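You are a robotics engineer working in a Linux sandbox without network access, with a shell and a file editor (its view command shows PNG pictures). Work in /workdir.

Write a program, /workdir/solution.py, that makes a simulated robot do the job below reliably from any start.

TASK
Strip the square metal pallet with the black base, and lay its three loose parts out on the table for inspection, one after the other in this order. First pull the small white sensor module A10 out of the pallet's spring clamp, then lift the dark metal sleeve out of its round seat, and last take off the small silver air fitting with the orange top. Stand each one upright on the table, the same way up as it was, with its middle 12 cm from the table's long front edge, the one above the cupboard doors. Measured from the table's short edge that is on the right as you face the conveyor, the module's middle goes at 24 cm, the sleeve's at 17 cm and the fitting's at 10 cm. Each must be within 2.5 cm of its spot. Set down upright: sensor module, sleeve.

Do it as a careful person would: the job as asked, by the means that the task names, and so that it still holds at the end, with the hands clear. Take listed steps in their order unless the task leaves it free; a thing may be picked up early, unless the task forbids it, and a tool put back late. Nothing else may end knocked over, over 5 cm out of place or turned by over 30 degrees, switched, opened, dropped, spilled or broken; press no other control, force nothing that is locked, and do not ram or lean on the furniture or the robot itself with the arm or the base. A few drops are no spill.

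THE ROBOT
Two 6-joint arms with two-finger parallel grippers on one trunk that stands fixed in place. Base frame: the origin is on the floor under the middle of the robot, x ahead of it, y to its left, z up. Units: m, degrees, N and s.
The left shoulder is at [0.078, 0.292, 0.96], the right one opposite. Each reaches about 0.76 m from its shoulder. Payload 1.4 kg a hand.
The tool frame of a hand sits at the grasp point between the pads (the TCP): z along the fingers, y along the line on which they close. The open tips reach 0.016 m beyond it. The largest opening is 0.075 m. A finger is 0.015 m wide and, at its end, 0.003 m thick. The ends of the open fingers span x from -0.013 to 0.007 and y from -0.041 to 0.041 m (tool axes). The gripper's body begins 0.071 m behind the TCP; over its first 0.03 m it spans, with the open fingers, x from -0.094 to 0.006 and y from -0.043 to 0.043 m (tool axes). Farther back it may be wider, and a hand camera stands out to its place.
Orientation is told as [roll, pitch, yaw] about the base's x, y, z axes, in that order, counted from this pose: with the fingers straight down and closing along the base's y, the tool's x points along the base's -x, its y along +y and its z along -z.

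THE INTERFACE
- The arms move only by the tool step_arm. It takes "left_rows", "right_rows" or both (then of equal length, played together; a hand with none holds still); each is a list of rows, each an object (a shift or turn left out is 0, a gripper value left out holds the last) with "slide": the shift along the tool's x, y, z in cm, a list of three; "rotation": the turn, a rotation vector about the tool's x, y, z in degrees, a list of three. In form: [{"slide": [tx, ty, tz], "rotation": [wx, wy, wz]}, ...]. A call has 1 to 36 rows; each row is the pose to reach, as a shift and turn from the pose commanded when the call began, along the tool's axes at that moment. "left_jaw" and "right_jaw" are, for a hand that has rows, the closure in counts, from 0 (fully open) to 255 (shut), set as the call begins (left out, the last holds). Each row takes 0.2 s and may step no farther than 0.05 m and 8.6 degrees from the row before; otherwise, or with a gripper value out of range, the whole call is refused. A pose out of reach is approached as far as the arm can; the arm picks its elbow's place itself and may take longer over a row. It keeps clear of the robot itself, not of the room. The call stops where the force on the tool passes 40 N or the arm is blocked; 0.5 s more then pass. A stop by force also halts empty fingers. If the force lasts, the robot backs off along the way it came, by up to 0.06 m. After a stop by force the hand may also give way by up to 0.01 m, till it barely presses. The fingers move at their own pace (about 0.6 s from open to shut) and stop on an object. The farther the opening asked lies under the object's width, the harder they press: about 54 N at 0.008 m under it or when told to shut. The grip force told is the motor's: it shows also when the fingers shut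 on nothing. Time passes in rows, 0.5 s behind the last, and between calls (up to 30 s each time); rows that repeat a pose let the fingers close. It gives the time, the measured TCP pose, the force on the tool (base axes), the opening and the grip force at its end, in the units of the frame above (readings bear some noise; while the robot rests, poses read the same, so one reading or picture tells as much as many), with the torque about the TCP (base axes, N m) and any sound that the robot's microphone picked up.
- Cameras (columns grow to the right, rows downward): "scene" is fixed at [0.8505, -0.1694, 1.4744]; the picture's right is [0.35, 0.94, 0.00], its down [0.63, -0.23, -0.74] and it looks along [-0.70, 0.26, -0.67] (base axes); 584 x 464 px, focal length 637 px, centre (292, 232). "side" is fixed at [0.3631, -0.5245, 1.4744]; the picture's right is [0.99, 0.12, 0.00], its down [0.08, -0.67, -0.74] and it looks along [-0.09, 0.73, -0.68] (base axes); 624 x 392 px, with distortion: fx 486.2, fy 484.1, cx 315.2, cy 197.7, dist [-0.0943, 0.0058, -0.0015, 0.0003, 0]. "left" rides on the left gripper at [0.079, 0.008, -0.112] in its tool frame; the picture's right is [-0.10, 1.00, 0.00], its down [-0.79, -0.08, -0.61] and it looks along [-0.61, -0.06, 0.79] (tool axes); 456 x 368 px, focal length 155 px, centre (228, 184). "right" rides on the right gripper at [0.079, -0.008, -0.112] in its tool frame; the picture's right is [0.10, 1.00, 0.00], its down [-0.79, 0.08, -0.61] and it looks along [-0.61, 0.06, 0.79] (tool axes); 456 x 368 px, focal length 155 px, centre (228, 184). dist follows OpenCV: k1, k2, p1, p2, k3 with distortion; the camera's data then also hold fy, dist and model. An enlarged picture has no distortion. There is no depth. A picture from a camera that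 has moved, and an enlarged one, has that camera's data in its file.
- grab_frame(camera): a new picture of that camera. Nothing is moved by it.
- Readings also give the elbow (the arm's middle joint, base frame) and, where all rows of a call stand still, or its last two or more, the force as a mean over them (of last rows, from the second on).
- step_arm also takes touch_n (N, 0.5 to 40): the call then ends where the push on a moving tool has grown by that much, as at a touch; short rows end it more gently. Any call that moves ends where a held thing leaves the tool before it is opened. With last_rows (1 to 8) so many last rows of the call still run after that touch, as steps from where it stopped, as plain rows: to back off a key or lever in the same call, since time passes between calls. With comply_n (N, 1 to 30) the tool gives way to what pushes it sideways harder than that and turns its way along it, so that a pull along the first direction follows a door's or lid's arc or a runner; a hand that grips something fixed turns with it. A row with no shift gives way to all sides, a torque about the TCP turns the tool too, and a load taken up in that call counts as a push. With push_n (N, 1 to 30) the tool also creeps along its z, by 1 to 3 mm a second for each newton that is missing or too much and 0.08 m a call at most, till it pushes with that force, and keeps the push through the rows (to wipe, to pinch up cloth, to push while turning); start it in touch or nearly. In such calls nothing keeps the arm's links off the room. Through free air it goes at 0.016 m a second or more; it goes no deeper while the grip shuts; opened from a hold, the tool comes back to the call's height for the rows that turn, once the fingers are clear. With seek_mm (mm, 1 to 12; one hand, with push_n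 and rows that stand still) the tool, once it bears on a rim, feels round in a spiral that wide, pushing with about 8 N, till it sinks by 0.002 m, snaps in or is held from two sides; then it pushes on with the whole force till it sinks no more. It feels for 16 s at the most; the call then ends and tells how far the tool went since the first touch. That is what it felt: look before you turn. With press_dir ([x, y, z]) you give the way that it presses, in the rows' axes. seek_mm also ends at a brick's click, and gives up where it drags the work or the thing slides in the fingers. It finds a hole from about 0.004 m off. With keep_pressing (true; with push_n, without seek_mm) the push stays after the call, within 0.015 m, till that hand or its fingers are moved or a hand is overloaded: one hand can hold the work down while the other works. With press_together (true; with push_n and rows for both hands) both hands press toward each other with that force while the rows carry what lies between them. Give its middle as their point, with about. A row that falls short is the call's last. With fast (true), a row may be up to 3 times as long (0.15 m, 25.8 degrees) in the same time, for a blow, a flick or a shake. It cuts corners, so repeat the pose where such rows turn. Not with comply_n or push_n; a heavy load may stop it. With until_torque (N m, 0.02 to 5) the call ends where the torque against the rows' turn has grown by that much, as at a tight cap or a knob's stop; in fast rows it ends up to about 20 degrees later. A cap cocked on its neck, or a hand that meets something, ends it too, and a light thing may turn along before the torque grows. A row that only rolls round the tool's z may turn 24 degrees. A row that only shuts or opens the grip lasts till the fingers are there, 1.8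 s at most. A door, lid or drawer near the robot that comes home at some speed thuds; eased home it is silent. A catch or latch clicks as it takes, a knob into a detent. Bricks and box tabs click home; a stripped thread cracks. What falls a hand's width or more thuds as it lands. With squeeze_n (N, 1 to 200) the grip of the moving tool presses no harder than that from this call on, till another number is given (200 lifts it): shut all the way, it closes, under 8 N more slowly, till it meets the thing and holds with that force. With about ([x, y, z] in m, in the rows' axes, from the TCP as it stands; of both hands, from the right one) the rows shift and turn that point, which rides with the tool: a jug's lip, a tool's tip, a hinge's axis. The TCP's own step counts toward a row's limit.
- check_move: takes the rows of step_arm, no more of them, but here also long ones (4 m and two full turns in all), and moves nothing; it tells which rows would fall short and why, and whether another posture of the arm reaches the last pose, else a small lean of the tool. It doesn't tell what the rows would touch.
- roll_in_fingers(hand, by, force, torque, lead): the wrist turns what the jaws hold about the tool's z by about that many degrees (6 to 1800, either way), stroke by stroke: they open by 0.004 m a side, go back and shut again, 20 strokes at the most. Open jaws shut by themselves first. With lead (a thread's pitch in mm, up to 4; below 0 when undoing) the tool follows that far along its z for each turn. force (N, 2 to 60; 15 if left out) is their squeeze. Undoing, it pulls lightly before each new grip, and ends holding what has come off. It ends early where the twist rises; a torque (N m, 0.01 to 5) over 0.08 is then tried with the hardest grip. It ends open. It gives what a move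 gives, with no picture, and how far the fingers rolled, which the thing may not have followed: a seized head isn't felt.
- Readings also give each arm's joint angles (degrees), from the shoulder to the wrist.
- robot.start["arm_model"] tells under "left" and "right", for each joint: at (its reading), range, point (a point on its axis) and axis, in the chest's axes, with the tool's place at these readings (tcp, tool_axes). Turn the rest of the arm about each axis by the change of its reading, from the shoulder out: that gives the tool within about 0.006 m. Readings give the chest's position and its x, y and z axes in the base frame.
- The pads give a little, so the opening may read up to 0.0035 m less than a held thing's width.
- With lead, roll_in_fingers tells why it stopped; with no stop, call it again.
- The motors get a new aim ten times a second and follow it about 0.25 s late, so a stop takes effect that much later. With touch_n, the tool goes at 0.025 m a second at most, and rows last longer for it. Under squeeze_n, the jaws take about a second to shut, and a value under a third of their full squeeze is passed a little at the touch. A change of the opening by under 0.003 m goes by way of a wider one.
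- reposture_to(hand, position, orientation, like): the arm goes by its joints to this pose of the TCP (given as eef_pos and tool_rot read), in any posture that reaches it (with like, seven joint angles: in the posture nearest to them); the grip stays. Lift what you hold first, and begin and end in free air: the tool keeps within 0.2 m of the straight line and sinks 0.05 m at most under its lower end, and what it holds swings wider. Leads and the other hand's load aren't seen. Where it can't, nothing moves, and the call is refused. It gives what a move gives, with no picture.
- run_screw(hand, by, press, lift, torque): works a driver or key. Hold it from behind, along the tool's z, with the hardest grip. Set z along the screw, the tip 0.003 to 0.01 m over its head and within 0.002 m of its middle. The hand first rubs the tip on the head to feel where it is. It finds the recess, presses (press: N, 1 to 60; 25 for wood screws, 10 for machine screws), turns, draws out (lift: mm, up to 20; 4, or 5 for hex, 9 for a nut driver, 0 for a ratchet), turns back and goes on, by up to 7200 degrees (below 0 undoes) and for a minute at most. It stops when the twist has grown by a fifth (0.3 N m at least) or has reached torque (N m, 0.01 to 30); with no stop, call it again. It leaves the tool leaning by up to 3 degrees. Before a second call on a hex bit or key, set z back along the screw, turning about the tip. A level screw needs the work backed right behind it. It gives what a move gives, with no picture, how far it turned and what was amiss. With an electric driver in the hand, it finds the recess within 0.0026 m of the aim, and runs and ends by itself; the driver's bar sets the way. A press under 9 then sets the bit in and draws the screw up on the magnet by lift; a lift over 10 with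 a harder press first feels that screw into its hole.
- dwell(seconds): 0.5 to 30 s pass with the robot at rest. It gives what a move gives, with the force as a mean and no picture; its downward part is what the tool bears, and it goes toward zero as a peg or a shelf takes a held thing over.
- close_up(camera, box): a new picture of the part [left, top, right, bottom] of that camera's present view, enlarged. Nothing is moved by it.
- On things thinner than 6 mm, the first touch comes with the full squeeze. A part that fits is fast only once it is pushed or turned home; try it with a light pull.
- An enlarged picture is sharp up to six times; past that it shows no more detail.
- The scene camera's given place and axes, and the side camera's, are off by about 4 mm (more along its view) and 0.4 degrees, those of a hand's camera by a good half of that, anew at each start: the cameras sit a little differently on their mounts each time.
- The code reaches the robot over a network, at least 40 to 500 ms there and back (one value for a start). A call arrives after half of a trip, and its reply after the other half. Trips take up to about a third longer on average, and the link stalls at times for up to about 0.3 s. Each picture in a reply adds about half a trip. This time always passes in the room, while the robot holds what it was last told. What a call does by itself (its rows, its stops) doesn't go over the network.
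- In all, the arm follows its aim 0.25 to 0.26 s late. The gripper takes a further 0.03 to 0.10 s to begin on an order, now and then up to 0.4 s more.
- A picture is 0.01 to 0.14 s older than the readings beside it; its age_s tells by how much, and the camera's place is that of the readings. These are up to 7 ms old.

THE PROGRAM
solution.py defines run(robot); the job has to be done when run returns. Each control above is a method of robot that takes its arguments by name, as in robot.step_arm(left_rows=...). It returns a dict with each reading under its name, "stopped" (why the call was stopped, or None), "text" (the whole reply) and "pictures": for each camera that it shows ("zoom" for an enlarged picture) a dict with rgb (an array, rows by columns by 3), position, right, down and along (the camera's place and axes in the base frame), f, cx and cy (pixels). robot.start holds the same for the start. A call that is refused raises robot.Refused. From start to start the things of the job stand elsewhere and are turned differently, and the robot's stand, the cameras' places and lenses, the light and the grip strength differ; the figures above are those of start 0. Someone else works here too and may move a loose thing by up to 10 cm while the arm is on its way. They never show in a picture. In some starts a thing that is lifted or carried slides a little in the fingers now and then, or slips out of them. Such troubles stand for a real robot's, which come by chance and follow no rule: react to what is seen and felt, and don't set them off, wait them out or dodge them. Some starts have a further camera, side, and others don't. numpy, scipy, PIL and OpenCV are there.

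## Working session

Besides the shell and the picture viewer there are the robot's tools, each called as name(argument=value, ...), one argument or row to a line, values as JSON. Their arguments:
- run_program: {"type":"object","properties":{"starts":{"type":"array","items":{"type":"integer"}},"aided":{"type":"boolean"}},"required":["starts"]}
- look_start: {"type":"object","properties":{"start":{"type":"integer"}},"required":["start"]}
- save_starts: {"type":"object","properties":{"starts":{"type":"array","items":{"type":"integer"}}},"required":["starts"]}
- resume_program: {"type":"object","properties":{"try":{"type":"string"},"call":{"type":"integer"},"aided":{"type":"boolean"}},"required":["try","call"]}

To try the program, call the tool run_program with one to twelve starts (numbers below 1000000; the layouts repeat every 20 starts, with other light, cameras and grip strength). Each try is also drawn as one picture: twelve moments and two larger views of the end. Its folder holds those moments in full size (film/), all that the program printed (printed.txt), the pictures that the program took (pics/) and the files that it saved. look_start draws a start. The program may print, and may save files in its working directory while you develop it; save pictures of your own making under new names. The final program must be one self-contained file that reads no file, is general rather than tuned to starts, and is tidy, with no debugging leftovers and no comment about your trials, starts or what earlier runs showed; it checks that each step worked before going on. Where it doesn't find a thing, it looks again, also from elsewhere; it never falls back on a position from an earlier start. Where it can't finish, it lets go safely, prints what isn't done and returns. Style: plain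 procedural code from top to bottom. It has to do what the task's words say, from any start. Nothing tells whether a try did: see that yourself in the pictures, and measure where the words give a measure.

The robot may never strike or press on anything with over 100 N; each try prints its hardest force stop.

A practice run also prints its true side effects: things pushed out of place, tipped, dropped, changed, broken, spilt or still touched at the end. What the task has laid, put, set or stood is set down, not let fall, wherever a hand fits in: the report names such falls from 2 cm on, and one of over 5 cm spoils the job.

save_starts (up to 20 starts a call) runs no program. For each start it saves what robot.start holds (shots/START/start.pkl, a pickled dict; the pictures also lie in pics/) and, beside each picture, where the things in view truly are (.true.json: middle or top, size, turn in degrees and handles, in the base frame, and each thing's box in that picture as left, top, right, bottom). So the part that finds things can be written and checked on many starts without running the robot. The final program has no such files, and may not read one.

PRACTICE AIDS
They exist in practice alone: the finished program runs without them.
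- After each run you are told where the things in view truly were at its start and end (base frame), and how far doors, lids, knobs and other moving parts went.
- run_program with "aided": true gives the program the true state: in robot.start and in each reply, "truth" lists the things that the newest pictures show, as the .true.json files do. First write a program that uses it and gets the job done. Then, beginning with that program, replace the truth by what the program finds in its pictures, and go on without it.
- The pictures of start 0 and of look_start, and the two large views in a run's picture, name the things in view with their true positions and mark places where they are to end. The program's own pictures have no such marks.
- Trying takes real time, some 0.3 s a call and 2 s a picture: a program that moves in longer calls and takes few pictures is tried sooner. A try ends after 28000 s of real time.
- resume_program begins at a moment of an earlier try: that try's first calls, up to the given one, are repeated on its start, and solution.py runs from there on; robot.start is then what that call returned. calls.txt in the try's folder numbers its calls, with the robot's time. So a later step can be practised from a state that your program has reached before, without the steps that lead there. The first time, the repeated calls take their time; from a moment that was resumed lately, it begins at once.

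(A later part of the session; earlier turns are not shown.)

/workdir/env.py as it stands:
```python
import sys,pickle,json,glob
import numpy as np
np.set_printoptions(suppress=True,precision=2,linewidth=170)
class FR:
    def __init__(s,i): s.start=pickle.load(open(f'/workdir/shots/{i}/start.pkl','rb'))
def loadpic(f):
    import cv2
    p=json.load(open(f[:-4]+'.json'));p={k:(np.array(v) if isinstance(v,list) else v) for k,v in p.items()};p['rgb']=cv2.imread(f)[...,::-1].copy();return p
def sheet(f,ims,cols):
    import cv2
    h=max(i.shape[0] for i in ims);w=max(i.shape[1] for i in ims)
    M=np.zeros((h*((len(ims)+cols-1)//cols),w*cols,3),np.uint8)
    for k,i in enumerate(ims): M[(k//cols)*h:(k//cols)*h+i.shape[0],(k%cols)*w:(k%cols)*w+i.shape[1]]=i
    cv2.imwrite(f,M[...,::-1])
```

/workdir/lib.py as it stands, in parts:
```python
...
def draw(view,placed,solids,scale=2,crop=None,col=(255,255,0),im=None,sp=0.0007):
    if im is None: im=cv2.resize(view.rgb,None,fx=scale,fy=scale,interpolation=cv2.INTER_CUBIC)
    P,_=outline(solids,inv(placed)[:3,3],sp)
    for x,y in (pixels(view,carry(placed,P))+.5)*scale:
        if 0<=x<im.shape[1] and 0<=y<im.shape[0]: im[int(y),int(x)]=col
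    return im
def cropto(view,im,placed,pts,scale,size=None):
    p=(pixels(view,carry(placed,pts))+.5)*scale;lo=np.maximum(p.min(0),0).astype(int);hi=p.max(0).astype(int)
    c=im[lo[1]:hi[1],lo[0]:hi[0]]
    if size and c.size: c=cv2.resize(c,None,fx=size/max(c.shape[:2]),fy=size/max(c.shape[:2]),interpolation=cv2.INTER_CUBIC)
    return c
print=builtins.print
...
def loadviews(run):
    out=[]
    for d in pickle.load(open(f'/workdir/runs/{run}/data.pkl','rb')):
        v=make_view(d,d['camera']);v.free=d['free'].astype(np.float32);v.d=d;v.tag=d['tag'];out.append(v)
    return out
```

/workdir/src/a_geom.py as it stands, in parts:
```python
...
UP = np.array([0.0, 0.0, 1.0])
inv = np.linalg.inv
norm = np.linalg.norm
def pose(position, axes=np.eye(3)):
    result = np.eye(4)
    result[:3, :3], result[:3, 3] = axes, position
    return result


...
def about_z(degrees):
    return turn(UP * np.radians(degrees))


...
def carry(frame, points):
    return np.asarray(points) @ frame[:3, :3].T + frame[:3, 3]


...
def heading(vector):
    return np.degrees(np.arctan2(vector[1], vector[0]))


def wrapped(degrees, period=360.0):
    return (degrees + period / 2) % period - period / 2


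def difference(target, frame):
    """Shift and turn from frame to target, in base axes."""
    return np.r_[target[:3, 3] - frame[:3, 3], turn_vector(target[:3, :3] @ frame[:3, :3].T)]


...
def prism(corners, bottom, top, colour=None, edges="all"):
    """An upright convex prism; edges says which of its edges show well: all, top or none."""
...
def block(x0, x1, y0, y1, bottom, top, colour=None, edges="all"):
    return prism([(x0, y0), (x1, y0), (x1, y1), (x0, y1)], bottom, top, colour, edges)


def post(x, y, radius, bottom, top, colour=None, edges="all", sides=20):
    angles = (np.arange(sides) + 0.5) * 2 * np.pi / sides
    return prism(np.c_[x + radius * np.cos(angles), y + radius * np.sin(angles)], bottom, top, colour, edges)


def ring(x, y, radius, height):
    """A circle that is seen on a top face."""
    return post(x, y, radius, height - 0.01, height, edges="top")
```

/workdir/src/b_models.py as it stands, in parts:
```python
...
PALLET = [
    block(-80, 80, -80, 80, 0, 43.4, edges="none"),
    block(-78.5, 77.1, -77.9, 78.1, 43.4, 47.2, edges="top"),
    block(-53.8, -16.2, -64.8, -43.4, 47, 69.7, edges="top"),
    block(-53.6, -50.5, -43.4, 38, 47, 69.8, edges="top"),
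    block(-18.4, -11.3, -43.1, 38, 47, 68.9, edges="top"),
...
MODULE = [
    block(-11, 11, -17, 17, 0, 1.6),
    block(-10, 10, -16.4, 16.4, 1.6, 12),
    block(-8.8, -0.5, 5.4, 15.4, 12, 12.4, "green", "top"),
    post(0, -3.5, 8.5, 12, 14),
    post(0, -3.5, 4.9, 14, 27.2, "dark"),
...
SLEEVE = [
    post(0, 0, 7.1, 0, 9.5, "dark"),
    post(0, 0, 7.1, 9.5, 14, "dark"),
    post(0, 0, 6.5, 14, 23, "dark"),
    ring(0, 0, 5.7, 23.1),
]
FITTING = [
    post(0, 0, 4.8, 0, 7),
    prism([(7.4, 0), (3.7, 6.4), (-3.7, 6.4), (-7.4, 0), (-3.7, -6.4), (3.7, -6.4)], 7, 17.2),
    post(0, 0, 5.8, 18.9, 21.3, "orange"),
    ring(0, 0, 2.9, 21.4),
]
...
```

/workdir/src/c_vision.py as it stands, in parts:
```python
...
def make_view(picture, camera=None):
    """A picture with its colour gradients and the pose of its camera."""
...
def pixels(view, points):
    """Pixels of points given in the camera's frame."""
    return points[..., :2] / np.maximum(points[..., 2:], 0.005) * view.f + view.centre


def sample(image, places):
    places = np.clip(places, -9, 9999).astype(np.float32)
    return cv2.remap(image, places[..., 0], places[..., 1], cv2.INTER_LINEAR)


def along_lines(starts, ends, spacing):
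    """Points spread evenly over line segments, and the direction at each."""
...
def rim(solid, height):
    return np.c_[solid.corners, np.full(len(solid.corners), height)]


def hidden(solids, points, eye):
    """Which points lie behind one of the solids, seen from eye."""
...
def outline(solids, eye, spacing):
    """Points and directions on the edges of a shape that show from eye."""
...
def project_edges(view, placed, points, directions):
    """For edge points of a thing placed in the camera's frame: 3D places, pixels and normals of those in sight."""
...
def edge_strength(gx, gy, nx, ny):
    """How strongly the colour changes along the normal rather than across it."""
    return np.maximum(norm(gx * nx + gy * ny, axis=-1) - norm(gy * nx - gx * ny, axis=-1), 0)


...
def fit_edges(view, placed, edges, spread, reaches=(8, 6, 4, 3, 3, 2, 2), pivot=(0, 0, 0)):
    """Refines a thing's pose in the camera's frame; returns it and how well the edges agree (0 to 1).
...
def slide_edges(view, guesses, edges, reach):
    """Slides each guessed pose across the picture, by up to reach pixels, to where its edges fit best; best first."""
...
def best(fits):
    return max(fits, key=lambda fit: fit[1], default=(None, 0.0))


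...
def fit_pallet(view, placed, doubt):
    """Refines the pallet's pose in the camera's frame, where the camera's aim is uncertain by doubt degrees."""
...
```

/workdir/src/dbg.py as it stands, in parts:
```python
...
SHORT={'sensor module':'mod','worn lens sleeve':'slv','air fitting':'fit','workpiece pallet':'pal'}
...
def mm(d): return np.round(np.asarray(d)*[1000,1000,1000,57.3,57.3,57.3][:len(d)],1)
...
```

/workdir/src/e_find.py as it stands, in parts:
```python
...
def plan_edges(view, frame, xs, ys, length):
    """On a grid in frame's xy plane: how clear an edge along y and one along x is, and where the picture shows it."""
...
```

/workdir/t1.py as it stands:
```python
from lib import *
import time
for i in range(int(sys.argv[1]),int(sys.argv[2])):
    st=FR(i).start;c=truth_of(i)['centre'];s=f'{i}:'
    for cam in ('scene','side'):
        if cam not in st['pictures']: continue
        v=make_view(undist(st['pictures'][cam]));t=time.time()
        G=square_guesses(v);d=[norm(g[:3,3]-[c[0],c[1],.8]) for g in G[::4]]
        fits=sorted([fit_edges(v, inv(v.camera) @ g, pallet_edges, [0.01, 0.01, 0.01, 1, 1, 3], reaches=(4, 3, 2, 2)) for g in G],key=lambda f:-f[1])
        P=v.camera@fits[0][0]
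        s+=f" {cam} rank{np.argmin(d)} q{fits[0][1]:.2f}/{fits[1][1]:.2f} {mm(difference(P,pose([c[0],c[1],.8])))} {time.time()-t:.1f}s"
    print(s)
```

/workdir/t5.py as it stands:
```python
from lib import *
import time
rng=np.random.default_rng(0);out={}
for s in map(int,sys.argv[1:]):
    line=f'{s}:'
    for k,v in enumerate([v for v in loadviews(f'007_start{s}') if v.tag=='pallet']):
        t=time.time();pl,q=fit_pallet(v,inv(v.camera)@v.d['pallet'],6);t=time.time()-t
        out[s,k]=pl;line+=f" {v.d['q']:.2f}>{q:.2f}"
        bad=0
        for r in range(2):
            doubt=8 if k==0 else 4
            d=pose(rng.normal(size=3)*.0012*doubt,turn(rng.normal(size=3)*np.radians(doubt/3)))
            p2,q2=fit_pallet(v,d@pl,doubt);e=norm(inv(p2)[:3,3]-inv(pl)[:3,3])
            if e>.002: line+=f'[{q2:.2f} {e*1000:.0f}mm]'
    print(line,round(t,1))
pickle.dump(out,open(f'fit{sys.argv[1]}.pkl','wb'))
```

View /workdir/v1.png

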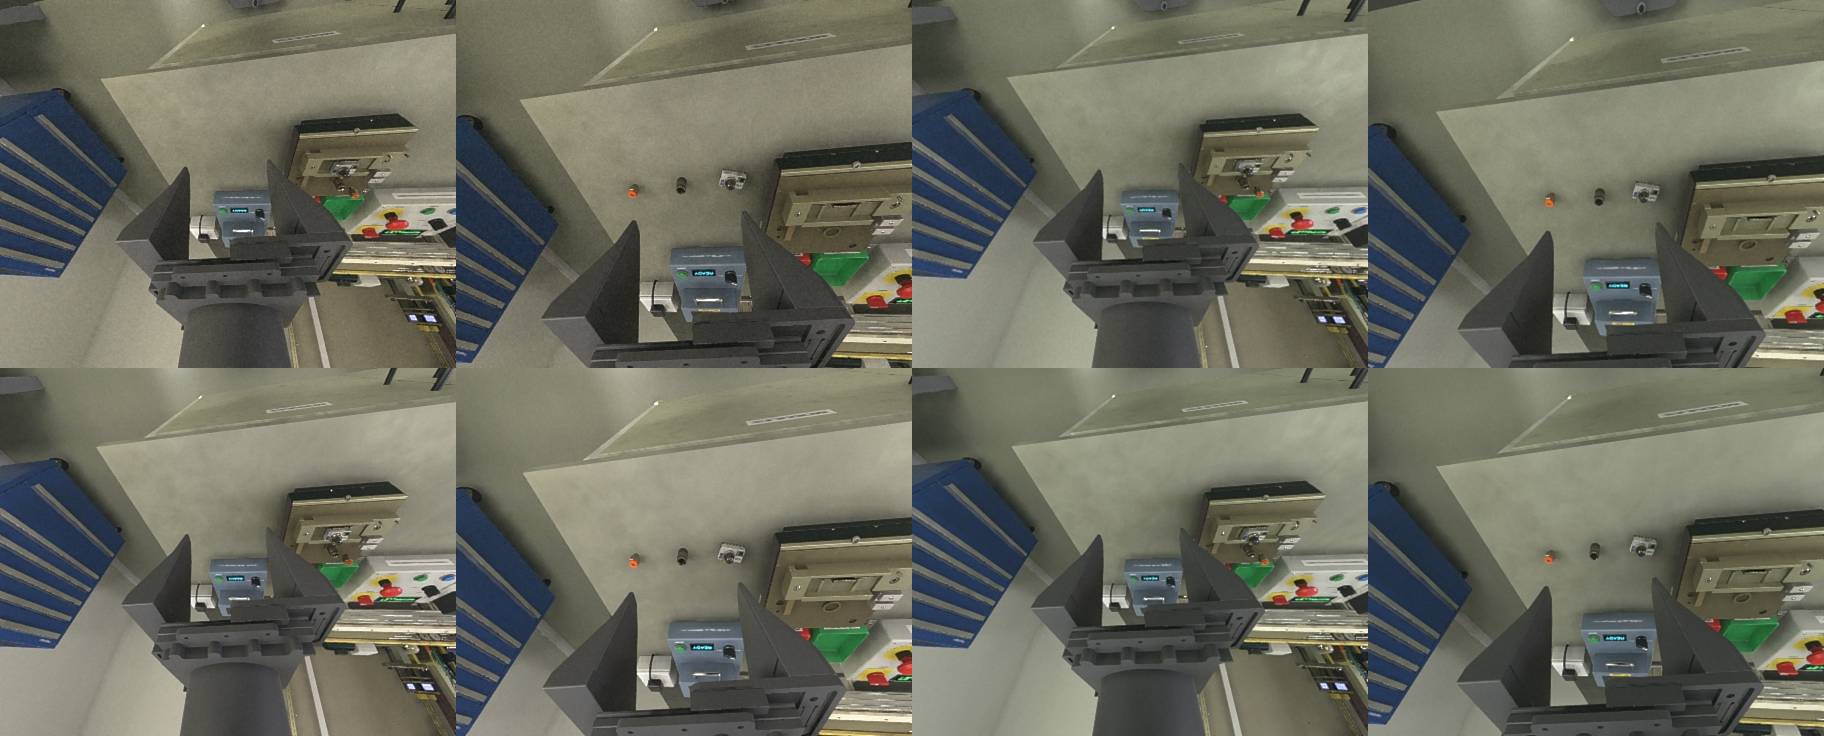

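```bash
cd /workdir && cat >> src/e_find.py <<'EOF'


def table_edges(eye):
    return along_lines(np.zeros((2, 3)), np.array([[0.2, 0, 0], [0, 0.4, 0]]), 0.003)


def search_corner(view, pallet):
    """The pose of the table's front right corner (x away from the front edge), and how well its edges fit."""
    cell, found = 0.003, []
    xs, ys = np.arange(-0.4, 0.25, cell), np.arange(-0.7, 0.3, cell)
    for yaw in np.arange(-30, 30.1, 1.5):
        frame = pose(pallet[:3, 3], about_z(yaw))
        front, side, _ = plan_edges(view, frame, xs, ys, 5)
        front, side = front.cumsum(1), side.cumsum(0)
        score = (front[:-50, 80:] - front[:-50, :-80]) * (side[50:, :-80] - side[:-50, :-80])
        score = score[xs[:-50] < -0.06][:, ys[:-80] < -0.06]
        row, column = np.unravel_index(score.argmax(), score.shape)
        found.append((frame @ pose([xs[row], ys[column], 0]), score.max()))
    placed, quality = fit_edges(view, inv(view.camera) @ best(found)[0], table_edges, [0.01, 0.01, 1e-6, 1e-3, 1e-3, 2], (3, 2, 2))
    return view.camera @ placed, quality
EOF
cat > t8.py <<'EOF'
from lib import *
import time
old=list(PALLET)
new=[block(-80,80,-80,80,14,44),block(-75.2,77,-78,78,44,47.2,edges='top'),block(-79,-75.6,-78,78,40,47,edges='top')]+old[2:]
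var={'old':old,'new':new,'foot':new+[block(-80,80,-66,66,1.5,14)],'top':[block(-80,80,-80,80,14,44,edges='top')]+new[1:]}
rng=np.random.default_rng(0)
D={s:loadviews(f'007_start{s}') for s in (17,18,19,20,21,22,23,26)}
for name in sys.argv[1:]:
    PALLET[:]=var[name];E=[]
    for s,V in D.items():
        line=f'{name} {s}:'
        for i,v in enumerate(V):
            if v.tag=='survey2':
                p=[w for w in V[:i] if w.tag=='pallet'][-1]
                pl,q=fit_pallet(p,inv(p.camera)@p.d['pallet'],4)
                v.camera=inv(pl);t=time.time();c,qc=search_corner(v,np.eye(4));t=time.time()-t
                e=np.r_[c[:2,3]*1000-[-170,-370],heading(c[:3,0])];E.append(np.r_[e,q])
                line+=f' q{q:.2f} c{qc:.2f} {np.round(e,1)}'
        print(line,round(t,1))
    print(name,np.mean(E,0),np.std(E,0))
EOF
(python t8.py old foot > o1.txt &  python t8.py new top > o2.txt; wait); cat o1.txt o2.txt
```

```text
old 17: q0.52 c0.75 [ 0.8 -0.5  0. ] q0.59 c0.76 [ 0.9  0.5 -0. ] 0.7
old 18: q0.55 c0.74 [ 1.5 -0.4  0.1] q0.62 c0.75 [1.1 0.1 0. ] 0.6
old 19: q0.53 c0.76 [1.1 0.6 0. ] q0.54 c0.76 [4.3 5.6 0.2] 0.6
old 20: q0.51 c0.76 [1.5 0.2 0.1] q0.58 c0.76 [ 1.   0.6 -0. ] 0.5
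old 21: q0.51 c0.43 [7.2 5.1 1.5] q0.59 c0.74 [1.2 0.7 0. ] 0.6
old 22: q0.50 c0.44 [7.1 5.3 1.3] q0.57 c0.76 [ 0.8  0.6 -0. ] 0.7
old 23: q0.50 c0.69 [5.5 6.2 0.5] q0.59 c0.76 [ 1.   0.6 -0. ] 0.5
old 26: q0.55 c0.77 [ 1.7 -0.2  0.1] q0.60 c0.77 [1.1 0.4 0. ] 0.6
old [2.37 1.59 0.25 0.55] [2.2  2.32 0.47 0.04]
foot 17: q0.48 c0.73 [-0.3 -2.3  0. ] q0.50 c0.75 [-0.7 -2.6 -0. ] 0.7
foot 18: q0.50 c0.73 [ 0.7 -2.6  0.2] q0.52 c0.73 [-0.5 -2.2 -0. ] 0.6
foot 19: q0.48 c0.72 [-0.2 -2.2  0. ] q0.49 c0.74 [-0.5 -3.1  0. ] 0.6
foot 20: q0.49 c0.69 [-0.5 -2.6  0. ] q0.49 c0.74 [-0.4 -3.   0. ] 0.6
foot 21: q0.48 c0.69 [-0.5 -2.3 -0. ] q0.51 c0.72 [-0.6 -2.9 -0. ] 0.6
foot 22: q0.46 c0.69 [ 0.1 -1.5  0.1] q0.49 c0.74 [-0.7 -3.5  0. ] 0.6
foot 23: q0.47 c0.71 [-0.4 -2.2  0. ] q0.50 c0.74 [-0.6 -2.8 -0. ] 0.6
foot 26: q0.50 c0.75 [ 0.7 -3.   0.2] q0.52 c0.75 [-0.5 -2.9 -0. ] 0.6
foot [-0.3  -2.61  0.04  0.49] [0.43 0.47 0.06 0.02]
new 17: q0.46 c0.71 [-0.3 -2.6  0.1] q0.50 c0.76 [1.3 0.5 0. ] 0.7
new 18: q0.48 c0.72 [ 1.  -2.8  0.3] q0.53 c0.75 [1.2 0.3 0.1] 0.5
new 19: q0.46 c0.69 [ 0.3 -1.9  0.2] q0.48 c0.75 [ 0.1 -1.6  0. ] 0.6
new 20: q0.47 c0.68 [-0.8 -3.   0. ] q0.49 c0.75 [ 0.4 -0.8 -0. ] 0.5
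new 21: q0.47 c0.66 [-0.6 -2.2  0. ] q0.51 c0.74 [2.  0.7 0.1] 0.5
new 22: q0.45 c0.68 [-0.2 -2.   0.1] q0.49 c0.76 [1.8 0.7 0.1] 0.6
new 23: q0.46 c0.69 [-0.3 -2.2  0.1] q0.50 c0.76 [1.6 0.2 0.1] 0.6
new 26: q0.48 c0.75 [ 0.9 -3.3  0.2] q0.52 c0.77 [ 0.1 -1.2 -0. ] 0.6
new [ 0.54 -1.33  0.09  0.49] [0.87 1.38 0.08 0.02]
top 17: q0.50 c0.77 [ 0.  -0.3 -0.1] q0.56 c0.76 [ 0.6  0.6 -0. ] 0.6
top 18: q0.51 c0.74 [ 1.5 -0.1  0.1] q0.58 c0.75 [0.9 0.4 0. ] 0.5
top 19: q0.51 c0.76 [0.9 0.6 0. ] q0.55 c0.76 [1.2 0.5 0. ] 0.5
top 20: q0.48 c0.71 [ 0.1 -0.7 -0. ] q0.55 c0.75 [ 0.8  0.6 -0. ] 0.5
top 21: q0.51 c0.74 [ 0.3 -0.1 -0.1] q0.56 c0.74 [1.2 0.4 0. ] 0.6
top 22: q0.49 c0.75 [1.  0.6 0. ] q0.54 c0.76 [0.9 0.4 0. ] 0.6
top 23: q0.50 c0.76 [ 0.2  0.1 -0.1] q0.56 c0.76 [1.1 0.5 0. ] 0.5
top 26: q0.51 c0.77 [ 0.9 -0.5 -0. ] q0.57 c0.77 [ 0.8  0.3 -0. ] 0.7
top [ 0.78  0.2  -0.01  0.53] [0.41 0.41 0.05 0.03]
```

```bash
cd /workdir && python - <<'EOF'
s=open('src/b_models.py').read()
s=s.replace('''    block(-80, 80, -80, 80, 0, 43.4, edges="none"),
    block(-78.5, 77.1, -77.9, 78.1, 43.4, 47.2, edges="top"),
''','''    block(-80, 80, -80, 80, 0, 44, edges="top"),
    block(-75.2, 77, -78, 78, 44, 47.2, edges="top"),
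    block(-79, -75.6, -78, 78, 40, 47, edges="top"),
''')
open('src/b_models.py','w').write(s)
EOF
(python t5.py 17 18 19 20 > o1.txt; python t1.py 0 10 >> o1.txt) &  (python t5.py 21 22 23 26 > o2.txt; python t1.py 10 20 >> o2.txt); wait; cat o1.txt o2.txt
```

```text
17: 0.65>0.58 0.52>0.50[0.50 2mm] 0.66>0.55 0.57>0.58 0.61>0.58 0.57>0.55 0.69>0.62 1.3
18: 0.44>0.58 0.42>0.52 0.43>0.56 0.46>0.61 0.58>0.57 0.62>0.58 0.46>0.61 1.9
19: 0.64>0.57 0.52>0.52 0.64>0.53 0.60>0.60 0.61>0.55[0.55 2mm] 0.54>0.55 0.68>0.60 1.2
20: 0.64>0.56 0.51>0.49 0.65>0.53 0.53>0.58[0.58 2mm] 0.59>0.57 0.52>0.55 0.68>0.60 1.5
0: scene rank0 q0.58/0.35 [-8.9 -2.9 -1.1 -0.   0.  -0.3] 2.2s side rank3 q0.31/0.31 [-239.2  176.9  -42.7    1.    -0.1  -85.5] 2.2s
1: scene rank0 q0.53/0.53 [ 0.5  4.9 -2.   0.3  0.2  0. ] 2.5s side rank1 q0.47/0.47 [  1.    6.5 -17.7   0.5  -0.6  -0.5] 2.5s
2: scene rank2 q0.57/0.45 [ 2.2  4.3  0.2 -0.1 -2.4  0.1] 2.8s side rank0 q0.48/0.48 [ -9.4  35.5 -27.8   1.2  -0.7  -0.2] 2.0s
3: scene rank0 q0.59/0.59 [-8.5  0.5 -3.3 -0.6  0.4  0.1] 2.6s side rank0 q0.52/0.52 [ 1.6  6.3 -2.2  0.5  0.1 -0.1] 2.1s
4: scene rank4 q0.60/0.60 [ 0.8  4.4  3.5  0.1 -0.5  0.3] 2.0s side rank0 q0.50/0.50 [-2.2 -0.2 -1.9  0.4  0.  -0.4] 2.5s
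5: scene rank1 q0.65/0.45 [ 3.6 10.2  7.1  1.1 -0.7 -0.4] 2.2s side rank0 q0.46/0.41 [-0.5 -1.8 -5.4 -0.2  0.3 -0.3] 3.2s
6: scene rank4 q0.48/0.48 [-10.8  20.4 -23.2   1.8   0.1  -0.6] 1.8s side rank0 q0.53/0.39 [ 2.7  1.1 -4.7  0.7 -0.2 -0.2] 1.9s
7: scene rank0 q0.62/0.62 [ 5.5 -7.5 -4.  -0.1 -0.2 -0. ] 2.7s side rank0 q0.51/0.48 [-0.2  1.4  1.5  0.5 -0.5 -0.1] 2.7s
8: scene rank1 q0.53/0.52 [  3.6  -1.4 -16.5   0.6   0.4   0.2] 2.2s side rank0 q0.46/0.46 [-10.7  -5.9  -7.3  -0.7   1.8  -0.5] 2.2s
9: scene rank2 q0.66/0.66 [ 0.9 -5.1 -5.2 -0.2 -0.2  0.3] 2.2s side rank0 q0.49/0.45 [ 3.   7.9 -5.3  1.2 -0.5 -0.4] 2.1s
21: 0.66>0.58 0.53>0.51 0.66>0.54 0.55>0.58 0.60>0.57 0.55>0.56 0.68>0.61 1.2
22: 0.64>0.58[0.34 16mm] 0.49>0.49 0.63>0.52 0.52>0.55 0.57>0.56 0.53>0.54 0.66>0.58 1.6
23: 0.65>0.59[0.34 16mm] 0.53>0.50 0.65>0.53 0.58>0.57 0.59>0.57 0.55>0.56 0.68>0.61 1.4
26: 0.42>0.59 0.51>0.51 0.64>0.55 0.61>0.60 0.62>0.59 0.56>0.57 0.44>0.57 1.1
10: scene rank0 q0.52/0.41 [ 4.1  4.1 -2.9  0.4 -0.8 -0.4] 1.7s side rank1 q0.46/0.44 [ -7.6  -8.9 -20.5  -1.1  -1.5   0.6] 2.0s
11: scene rank3 q0.51/0.49 [-2.7  2.3 -6.   0.3 -0.3  0.1] 2.2s side rank0 q0.44/0.44 [ -0.3   6.7 -13.    1.4  -1.9  -0.9] 2.1s
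12: scene rank0 q0.65/0.65 [-4.3 -1.6  8.  -0.1  0.  -0.2] 2.5s side rank0 q0.50/0.49 [ 5.1  3.4  6.8  0.7 -1.  -0.3] 2.5s
13: scene rank0 q0.59/0.59 [ 3.8 -2.9  5.5 -0.2 -0.5 -0.1] 2.4s side rank2 q0.47/0.47 [-12.7  -3.8 -19.6  -1.3  -2.8   0.7] 2.2s
14: scene rank1 q0.46/0.46 [-1.9  1.2 -1.6 -0.2 -2.1  0.7] 3.4s side rank0 q0.45/0.45 [ 1.9  1.7 -8.   0.3  0.2  0. ] 2.2s
15: scene rank2 q0.62/0.56 [ 4.6 -1.7 -4.6  0.4 -0.3 -0.3] 2.2s side rank0 q0.50/0.49 [ 5.4  9.1  7.2  0.3 -0.1  0. ] 2.1s
16: scene rank0 q0.55/0.42 [ 1.5  7.5  2.8  0.4 -0.2  0. ] 1.6s side rank0 q0.52/0.52 [ 0.3 -6.  -3.6 -0.5  0.1 -0. ] 2.0s
17: scene rank0 q0.62/0.62 [ 3.  -1.3 -5.4 -0.1 -0.7  0.1] 2.0s side rank0 q0.51/0.50 [-1.4  1.8  1.   0.3 -0.1  0.2] 1.7s
18: scene rank2 q0.54/0.54 [  0.5  -1.2 -17.1   0.4  -0.6  -0.1] 3.6s side rank0 q0.50/0.43 [ -1.5   1.5 -11.3   0.7  -0.3  -0.4] 2.3s
19: scene rank4 q0.33/0.32 [197.2 -85.9 -85.2   0.2   1.1  90.3] 2.0s side rank0 q0.54/0.54 [-5.8 -2.1 -5.   0.9  3.9 -0.6] 2.0s
```

```bash
cd /workdir && cat > t9.py <<'EOF'
from lib import *
ims=[]
for s in (17,22):
    V=loadviews(f'007_start{s}')
    for tags in (('over','hover'),('end','empty'),('held',)):
        ims+=[cv2.resize(v.rgb,(228,184),interpolation=cv2.INTER_AREA) for v in V if v.tag in tags][:6]
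sheet('v1.png',ims,6)
EOF
rm v1.png; python t9.py
```

```text
(no output)
```

View /workdir/v1.png

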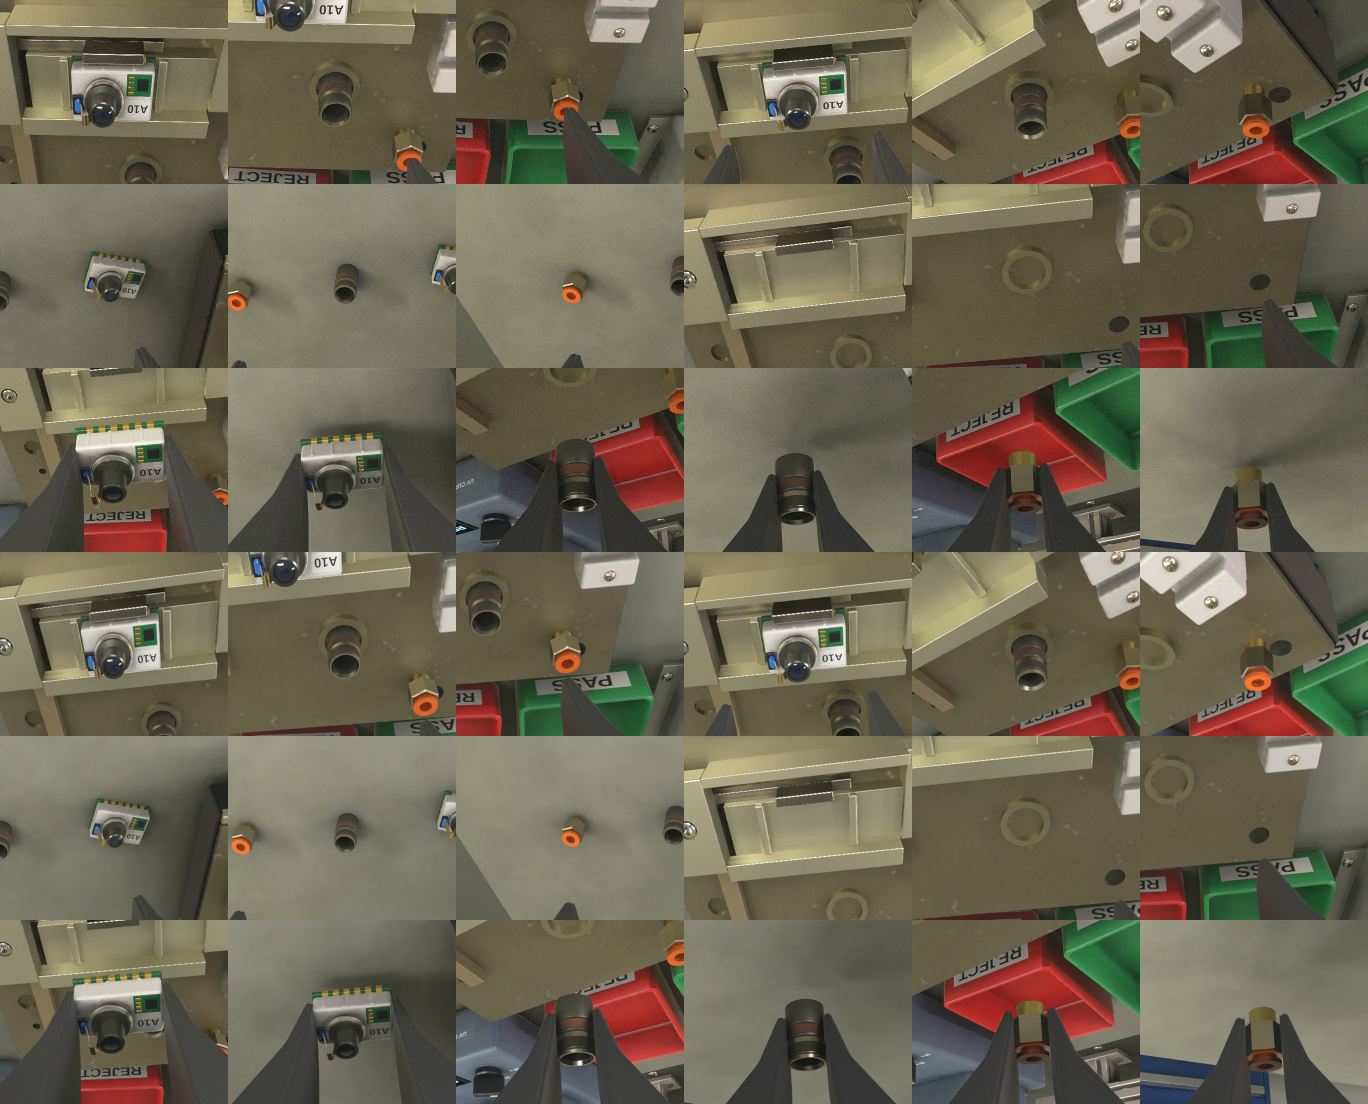

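```bash
cd /workdir && cat > t10.py <<'EOF'
from lib import *
def part_edges(shape, frame, pallet):
    local = inv(pallet) @ frame
    def edges(eye):
        points, directions = outline(shape, eye, 0.0008)
        shown = ~hidden(PALLET, carry(local, points) + 0.0005 * UP, carry(local, eye))
        return points[shown], directions[shown]
    return edges
def surface(solid,shape,eye):
    top=rim(solid,solid.top);c=top.mean(0);mid=rim(solid,(solid.top+solid.bottom)/2)
    P=np.vstack([c+(top-c)*.75,mid if solid.top-solid.bottom>.002 else top[:0]])
    return P[~hidden(shape,P,eye)]
MODULE.append(block(-1,7,-15.5,-12.5,12,13.5,'blue','top'))
names=list(SHORT)[:3];shapes=[MODULE,SLEEVE,FITTING];half=[.013,.011,.010]
R={}
for s in (17,19,20,21,22,23):
    V=loadviews(f'007_start{s}');cnt={}
    for v in V:
        if v.tag=='pallet':
            pl,q=fit_edges(v,inv(v.camera)@v.d['pallet'],pallet_edges,[.02,.02,.02,3,3,3],pivot=UP*.047);cam=v.d['pallet']@inv(pl)
        if v.tag not in('over','hover','end','held'): continue
        k=cnt[v.tag]=cnt.get(v.tag,-1)+1
        if v.tag=='held': k//=2
        else: v.camera=cam
        t=v.d['truth'][names[k]];fr=pose(carry(v.d['mine'],t['centre'])-UP*half[k],about_z(t['yaw']+(90 if k==0 else 0)))
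        if v.tag=='over' and s==17: print(t)
        if k==0 and v.tag!='end' and v.tag!='held': fr[:3,:3]=np.eye(3)
        if k==0: fr[:3,:3]=about_z(wrapped(heading(fr[:3,0]),90))
        e=part_edges(shapes[k],fr,v.d['pallet'])
        g=slide_edges(v,[inv(v.camera)@fr],e,50)[0]
        pl,q=fit_edges(v,g,e,[.002,.002,.002,1,1,5],(4,3,2,2))
        row=[q,*mm(difference(v.camera@pl,fr)[:3])]
        a=rim(post(0,0,24 if k==0 else 14,0,1),0);ref=np.median(sample(v.smooth,pixels(v,carry(pl,a))[None])[0].mean(1))
        for so in shapes[k]:
            P=surface(so,shapes[k],inv(pl)[:3,3])
            c=np.median(sample(v.smooth,pixels(v,carry(pl,P))[None])[0],0) if len(P) else np.zeros(3)
            row+=[c[0]-c[1],c[1]-c[2],c.mean()-ref]
        R.setdefault((k,v.tag),[]).append(row)
for key in sorted(R):
    r=np.array(R[key]);print(key,'q',r[:,0].min().round(2),r[:,0].mean().round(2),'d',r[:,1:4].mean(0).round(1),r[:,1:4].std(0).round(1),' | '.join(' '.join(f'{x:.2f}' for x in c) for c in np.median(r[:,4:],0).reshape(-1,3)))
EOF
python t10.py
```

```text
{'name': 'sensor module', 'centre': [0.38, 0.096, 0.872], 'size': [0.034, 0.022, 0.027], 'yaw': -90.0, 'tilt': 0, 'foot_top_z': [0.859, 0.886]}
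{'name': 'worn lens sleeve', 'centre': [0.431, 0.112, 0.858], 'size': [0.015, 0.014, 0.023], 'yaw': -90.0, 'tilt': 0, 'foot_top_z': [0.847, 0.87]}
{'name': 'air fitting', 'centre': [0.46, 0.15, 0.857], 'size': [0.015, 0.013, 0.021], 'yaw': -90.0, 'tilt': 0, 'foot_top_z': [0.847, 0.868]}
(0, 'end') q 0.42 0.43 d [ 2.9  0.8 -4.2] [0.3 0.4 0.2] 0.00 0.00 -4.81 | 0.02 0.12 0.18 | -0.26 0.38 -0.37 | 0.02 0.12 -0.02 | -0.00 0.13 -0.53 | -0.03 0.01 -0.55 | -0.12 -0.11 -0.52
(0, 'held') q 0.31 0.35 d [ 0.5 -0.2 -0. ] [0.9 0.8 1.2] 0.00 0.00 -4.62 | -0.03 0.16 0.02 | -0.37 0.46 -0.27 | -0.02 0.12 0.08 | -0.02 0.09 -0.58 | -0.08 0.00 -0.76 | -0.07 0.03 -0.66
(0, 'hover') q 0.46 0.48 d [ 0.8  0.  -0.6] [0.2 0.  0.2] 0.00 0.00 -4.93 | -0.13 0.22 -0.13 | -0.37 0.47 -0.27 | 0.04 0.10 -0.20 | -0.01 0.05 -0.62 | -0.06 -0.03 -0.75 | -0.15 -0.07 -0.65
(0, 'over') q 0.34 0.41 d [ 0.1 -0.1 -0.7] [0.5 0.2 0.6] 0.00 0.00 -4.91 | -0.13 0.30 -0.20 | -0.42 0.46 -0.32 | 0.03 0.13 -0.28 | -0.02 0.04 -0.57 | -0.06 -0.04 -0.70 | -0.11 -0.02 -0.62
(1, 'end') q 0.4 0.41 d [-1.4  1.2  2.6] [0.2 0.3 0.5] 0.00 0.14 -0.53 | 0.22 0.19 -0.38 | 0.01 0.15 -0.52 | -0.01 0.12 -0.75
(1, 'held') q 0.28 0.45 d [-0.4 -0.2  1.9] [1.8 1.6 1.4] 0.00 0.15 -0.35 | 0.01 0.11 -0.43 | -0.02 0.12 -0.69 | -0.03 0.11 -0.72
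(1, 'hover') q 0.35 0.37 d [-1.5  0.8  2.2] [0.7 0.3 0.5] 0.01 0.14 -0.33 | 0.21 0.15 -0.19 | 0.02 0.14 -0.22 | 0.02 0.15 -0.27
(1, 'over') q 0.35 0.37 d [-0.9 -0.7  1.8] [0.7 0.1 1.4] 0.01 0.16 -0.34 | 0.16 0.17 -0.16 | 0.02 0.15 -0.27 | -0.02 0.12 -0.50
(2, 'end') q 0.35 0.36 d [ 1.7 -0.1 -1.4] [0.3 0.4 0.3] 0.07 0.31 -0.36 | 0.07 0.23 -0.23 | 0.63 0.70 -0.01 | 0.76 0.63 -0.55
(2, 'held') q 0.25 0.34 d [ 0.4 -1.1  1.2] [1.4 1.8 1.9] 0.12 0.47 -0.10 | 0.06 0.06 -0.39 | 0.13 0.12 -0.15 | 0.29 0.15 -0.51
(2, 'hover') q 0.28 0.31 d [ 0.1 -0.2  0.1] [1.5 0.9 1. ] 0.12 0.46 -0.09 | 0.07 0.27 -0.22 | 0.64 0.65 0.21 | 0.74 0.57 -0.22
(2, 'over') q 0.36 0.37 d [ 0.8  0.2 -0.4] [0.3 0.  0.6] 0.11 0.40 0.09 | 0.15 0.28 0.08 | 0.65 0.67 0.17 | 0.73 0.48 -0.28
```

```bash
cd /workdir && cat > m7.py <<'EOF'
from lib import *
names=list(SHORT)[:3];half=[.013,.011,.010]
S={0:[],1:[],2:[]}
for s in (17,19,20,21,22,23):
    V=loadviews(f'007_start{s}');cnt={}
    for v in V:
        if v.tag=='pallet':
            pl,q=fit_edges(v,inv(v.camera)@v.d['pallet'],pallet_edges,[.02,.02,.02,3,3,3],pivot=UP*.047);cam=v.d['pallet']@inv(pl)
        if v.tag not in('over','hover','end','held'): continue
        k=cnt[v.tag]=cnt.get(v.tag,-1)+1
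        if v.tag=='held': k//=2
        else: v.camera=cam
        t=v.d['truth'][names[k]];fr=pose(carry(v.d['mine'],t['centre'])-UP*half[k],v.d['mine'][:3,:3]@about_z(t['yaw']+90))
        S[k].append((dict(v.d,camera=v.camera),fr))
pickle.dump(S,open('partviews.pkl','wb'))
ims=[]
for k,shape in enumerate([MODULE,SLEEVE,FITTING]):
    for d,fr in S[k][:5]:
        v=make_view(d,d['camera']);pl=inv(v.camera)@fr;r=.019 if k==0 else .011
        box=[(x,y,z) for x in(-r,r) for y in(-r,r) for z in(-.002,.027)]
        s=int(np.ceil(300/(v.f/norm(pl[:3,3])*(r*2+.02))))
        ims.append(cropto(v,draw(v,pl,shape,s,sp=.0003),pl,box,s,300))
sheet('v1.png',ims,5)
EOF
rm v1.png; python m7.py
```

```text
(no output)
```

View /workdir/v1.png

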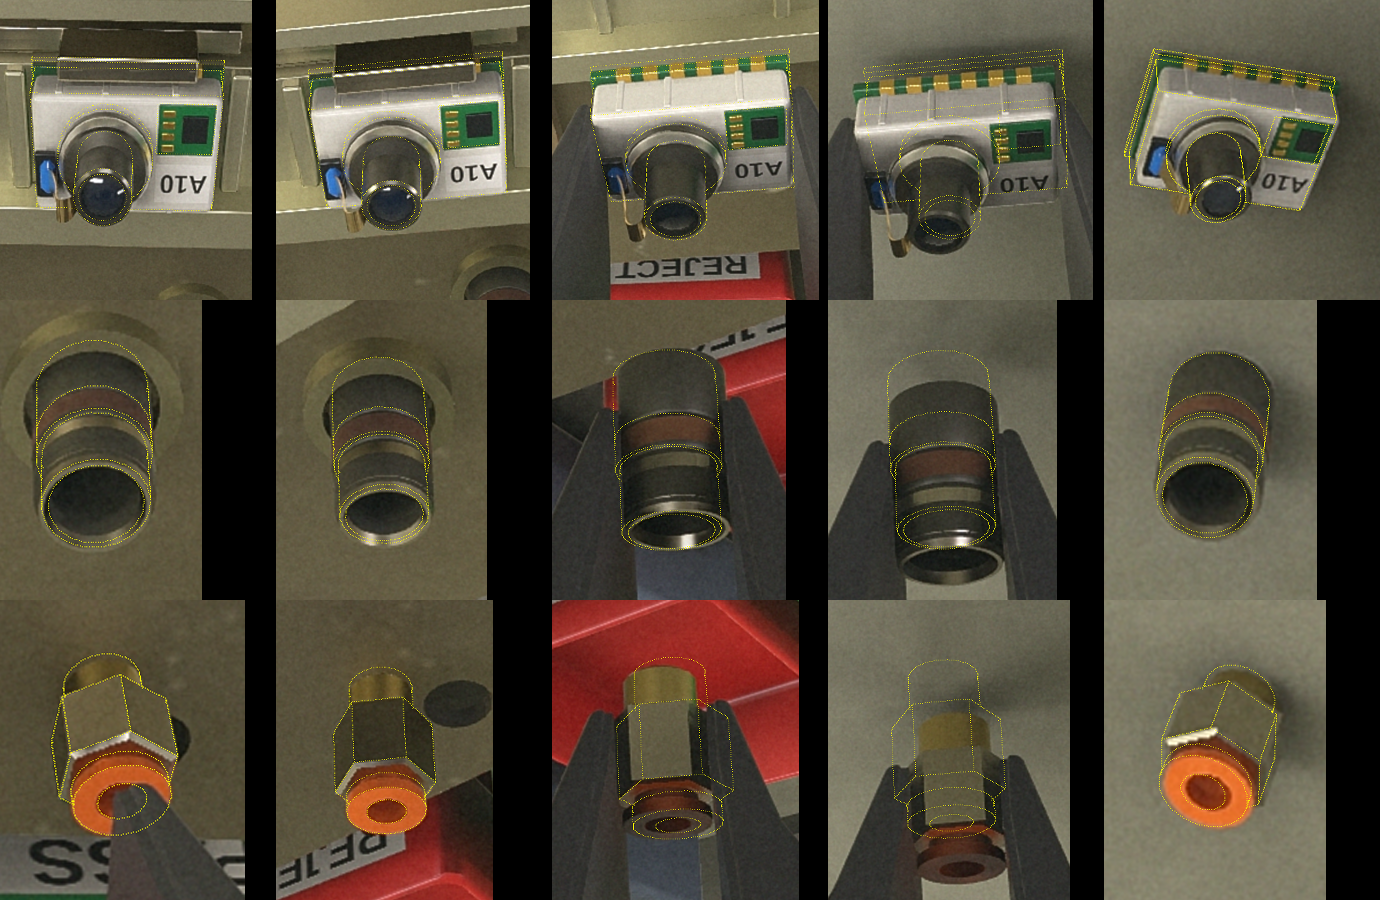

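```bash
cd /workdir && cat > m8.py <<'EOF'
from lib import *
S=pickle.load(open('partviews.pkl','rb'))
def hexa(r,b,t): a=np.radians(60*np.arange(6));return prism(np.c_[r*np.cos(a),r*np.sin(a)],b,t)
def SL(p): return [post(0,0,p[0],0,p[1]),post(0,0,p[2],p[1],p[3]),post(0,0,p[4],p[3],p[5]),ring(0,0,p[6],p[5]+.1)]
def FI(p): return [post(0,0,p[0],0,p[1]),hexa(p[2],p[1],p[3]),post(0,0,p[4],p[5],p[6]),ring(0,0,p[7],p[6]+.1)]
def MO(p): return [block(-p[15],p[15],-p[16],p[16],0,p[17]),block(p[0],p[1],p[2],p[3],p[17],p[4]),post(0,p[5],p[6],p[4],p[7]),post(0,p[5],p[8],p[7],p[9]),ring(0,p[5],p[10],p[9]+.1),block(p[11],p[12],p[13],p[14],p[4],p[4]+.4,edges='top')]
jobs={0:(MO,[-10,10,-16.4,16.4,12,-3.5,8.5,14,4.9,27.2,4,-8.8,-.5,5.4,15.4,11,17,1.6]),1:(SL,[7.1,9.5,7.1,14,6.5,23,5.7]),2:(FI,[4.8,7,7.2,17.2,5.8,18.9,21.3,2.9])}
for k in map(int,sys.argv[1:]):
    M,p=jobs[k];p=np.array(p,float);vs=[];pls=[];loc=[]
    for d,fr in S[k]:
        if d['tag']=='held': continue
        v=make_view(d,d['camera']);v.free=d['free'].astype(np.float32);vs.append(v)
        l=inv(d['pallet'])@fr
        l[2,3]=0 if d['tag']=='end' else [.0593,.0472,.0472][k]
        pls.append(inv(v.camera)@d['pallet']@l);loc.append(l)
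    def edges(sol,l):
        def f(eye):
            P,D=outline(sol,eye,.0008);k=~hidden(PALLET,carry(l,P)+[0,0,.0005],carry(l,eye));return P[k],D[k]
        return f
    def score(p):
        t=0;sol=M(p)
        for v,pl,l in zip(vs,pls,loc):
            sp,px,n=project_edges(v,pl,*edges(sol,l)(inv(pl)[:3,3]))
            s=edge_strength(sample(v.gx,px[None])[0],sample(v.gy,px[None])[0],n[:,:1],n[:,1:]);t+=np.mean(s/(s+.08))
        return t/len(vs)
    p0=[x.copy() for x in pls]
    for it in range(5):
        pls=[fit_edges(v,pl,edges(M(p),l),[.0005,.0005,1e-6,.01,.01,1],reaches=(4,3,2,2))[0] for v,pl,l in zip(vs,p0 if it<3 else pls,loc)]
        for i in range(len(p)):
            c=[]
            for d in (-.5,-.25,-.1,0,.1,.25,.5):
                q=p.copy();q[i]+=d;c.append((score(q),d))
            p[i]+=max(c)[1]
    print(k,np.round(p,2),round(score(p),3))
    D=np.array([(inv(a)@b)[:3,3]*1000 for a,b in zip(p0,pls)]);print(' offs',D.mean(0),D.std(0))
    R=[fit_edges(v,pl,edges(M(p),l),[.01,.01,.01,.01,.01,1],reaches=(4,3,3,2,2,2)) for v,pl,l in zip(vs,pls,loc)]
    print(' free z',np.array([(inv(a)@r[0])[2,3]*1000 for a,r in zip(pls,R)]).round(1),np.mean([r[1] for r in R]))
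EOF
python m8.py 0 > o1.txt & python m8.py 1 2 > o2.txt; wait; cat o1.txt o2.txt
```

```text
0 [ -9.9   10.25 -16.05  16.3   12.1   -3.4    8.05  13.65   5.05  26.95   4.1   -8.8   -0.4    5.65  15.3   11.    16.9    1.6 ] 0.533
 offs [0.05 0.22 0.  ] [0.13 0.36 0.  ]
 free z [ 0.7  0.3 -1.3 -0.3  0.2 -1.2 -0.5  0.1 -1.3  0.8  0.4 -1.3 -0.6  0.5 -0.8 -0.1  0.5 -1. ] 0.4674462955572052
1 [ 7.3  10.1   7.7  13.9   6.4  23.5   6.45] 0.5
 offs [ 0.47  0.2  -0.  ] [0.23 0.53 0.  ]
 free z [ -7.7  -3.    0.3  -9.6  -2.8  -0.8 -11.4  -2.5  -0.6  -0.9  -2.6  -1.6  -0.3  -2.7  -0.2  -0.2  -2.6   0.1] 0.45630246019029397
2 [ 3.8   7.25  7.45 17.2   5.9  17.65 21.4   3.  ] 0.565
 offs [-0.22  0.23 -0.  ] [0.14 0.58 0.  ]
 free z [ 0.9 -0.4 -0.9  0.8  0.1 -0.7  0.8 -0.3 -0.8  0.7 -0.4 -0.   0.9 -0.2 -0.7  0.5 -0.4 -0.3] 0.5639024844738264
```

```bash
cd /workdir && cat > m9.py <<'EOF'
from lib import *
S=pickle.load(open('partviews.pkl','rb'))
for k in (1,2):
    R=np.arange(2,9,.1);Z=np.arange(-1,25,.1)
    for side,rng in (('near',np.linspace(-80,80,17)),('full',np.linspace(-180,170,36))):
        tot=0
        for d,fr in S[k]:
            if d['tag']=='held': continue
            v=make_view(d,d['camera']);l=inv(d['pallet'])@fr;l[2,3]=0 if d['tag']=='end' else .0472
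            pl=inv(v.camera)@d['pallet']@l
            E=lambda eye: outline([SLEEVE,FITTING][k-1],eye,.0008)
            pl=fit_edges(v,pl,E,[.0005,.0005,1e-6,.01,.01,1],reaches=(4,3,2,2))[0]
            a0=heading(inv(pl)[:3,3])
            for a in np.radians(rng+a0):
                P=np.stack([R*np.cos(a)+0*Z[:,None],R*np.sin(a)+0*Z[:,None],Z[:,None]+0*R],-1)/1000
                px=pixels(v,carry(pl,P));tg=pixels(v,carry(pl,P+1e-4*np.array([-np.sin(a),np.cos(a),0])))-px;tg/=norm(tg,axis=-1,keepdims=True)
                s=edge_strength(sample(v.gx,px),sample(v.gy,px),-tg[...,1:],tg[...,:1]);tot=tot+s/(s+.08)/len(rng)/18
        m=tot.astype(np.float32);pk=(m==cv2.dilate(m,np.ones((7,7))))&(m>.25)
        print(k,side,[(round(float(R[j]),1),round(float(Z[i]),1),round(float(m[i,j]),2)) for i,j in zip(*np.nonzero(pk))])
EOF
python m9.py
```

```text
1 near [(7.3, 0.1, 0.37), (8.6, 4.2, 0.54), (7.5, 4.8, 0.25), (6.3, 8.1, 0.31), (7.2, 9.8, 0.39), (4.0, 11.9, 0.38), (6.6, 13.4, 0.44), (5.2, 13.8, 0.35), (7.0, 14.7, 0.46), (6.8, 16.8, 0.48), (3.5, 19.3, 0.51), (4.1, 19.7, 0.51), (7.6, 21.5, 0.27), (6.4, 21.6, 0.52), (6.0, 23.3, 0.78)]
1 full [(8.3, 3.7, 0.38), (8.6, 4.1, 0.38), (7.6, 10.2, 0.25), (6.6, 13.4, 0.29), (7.3, 15.1, 0.33), (7.5, 15.5, 0.34), (6.8, 16.8, 0.37), (2.0, 17.6, 0.26), (7.6, 18.0, 0.38), (4.4, 20.0, 0.41), (4.3, 20.6, 0.41), (5.9, 21.1, 0.5), (5.0, 22.0, 0.59), (7.0, 22.5, 0.48), (6.2, 23.6, 0.63)]
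2 near [(4.9, 1.1, 0.43), (6.4, 6.7, 0.36), (2.2, 15.1, 0.39), (5.7, 17.4, 0.71), (2.9, 17.5, 0.33), (5.6, 19.5, 0.6), (2.9, 21.3, 0.76), (5.9, 21.5, 0.57), (8.4, 23.1, 0.28)]
2 full [(5.0, 1.2, 0.25), (6.8, 7.3, 0.25), (7.5, 8.1, 0.26), (2.0, 12.3, 0.26), (3.6, 14.9, 0.32), (2.5, 15.5, 0.28), (3.7, 17.2, 0.27), (5.9, 17.7, 0.47), (6.8, 19.0, 0.45), (7.0, 19.7, 0.44), (4.3, 19.9, 0.35), (2.9, 21.3, 0.74), (5.8, 21.3, 0.62), (4.3, 22.7, 0.41)]
```

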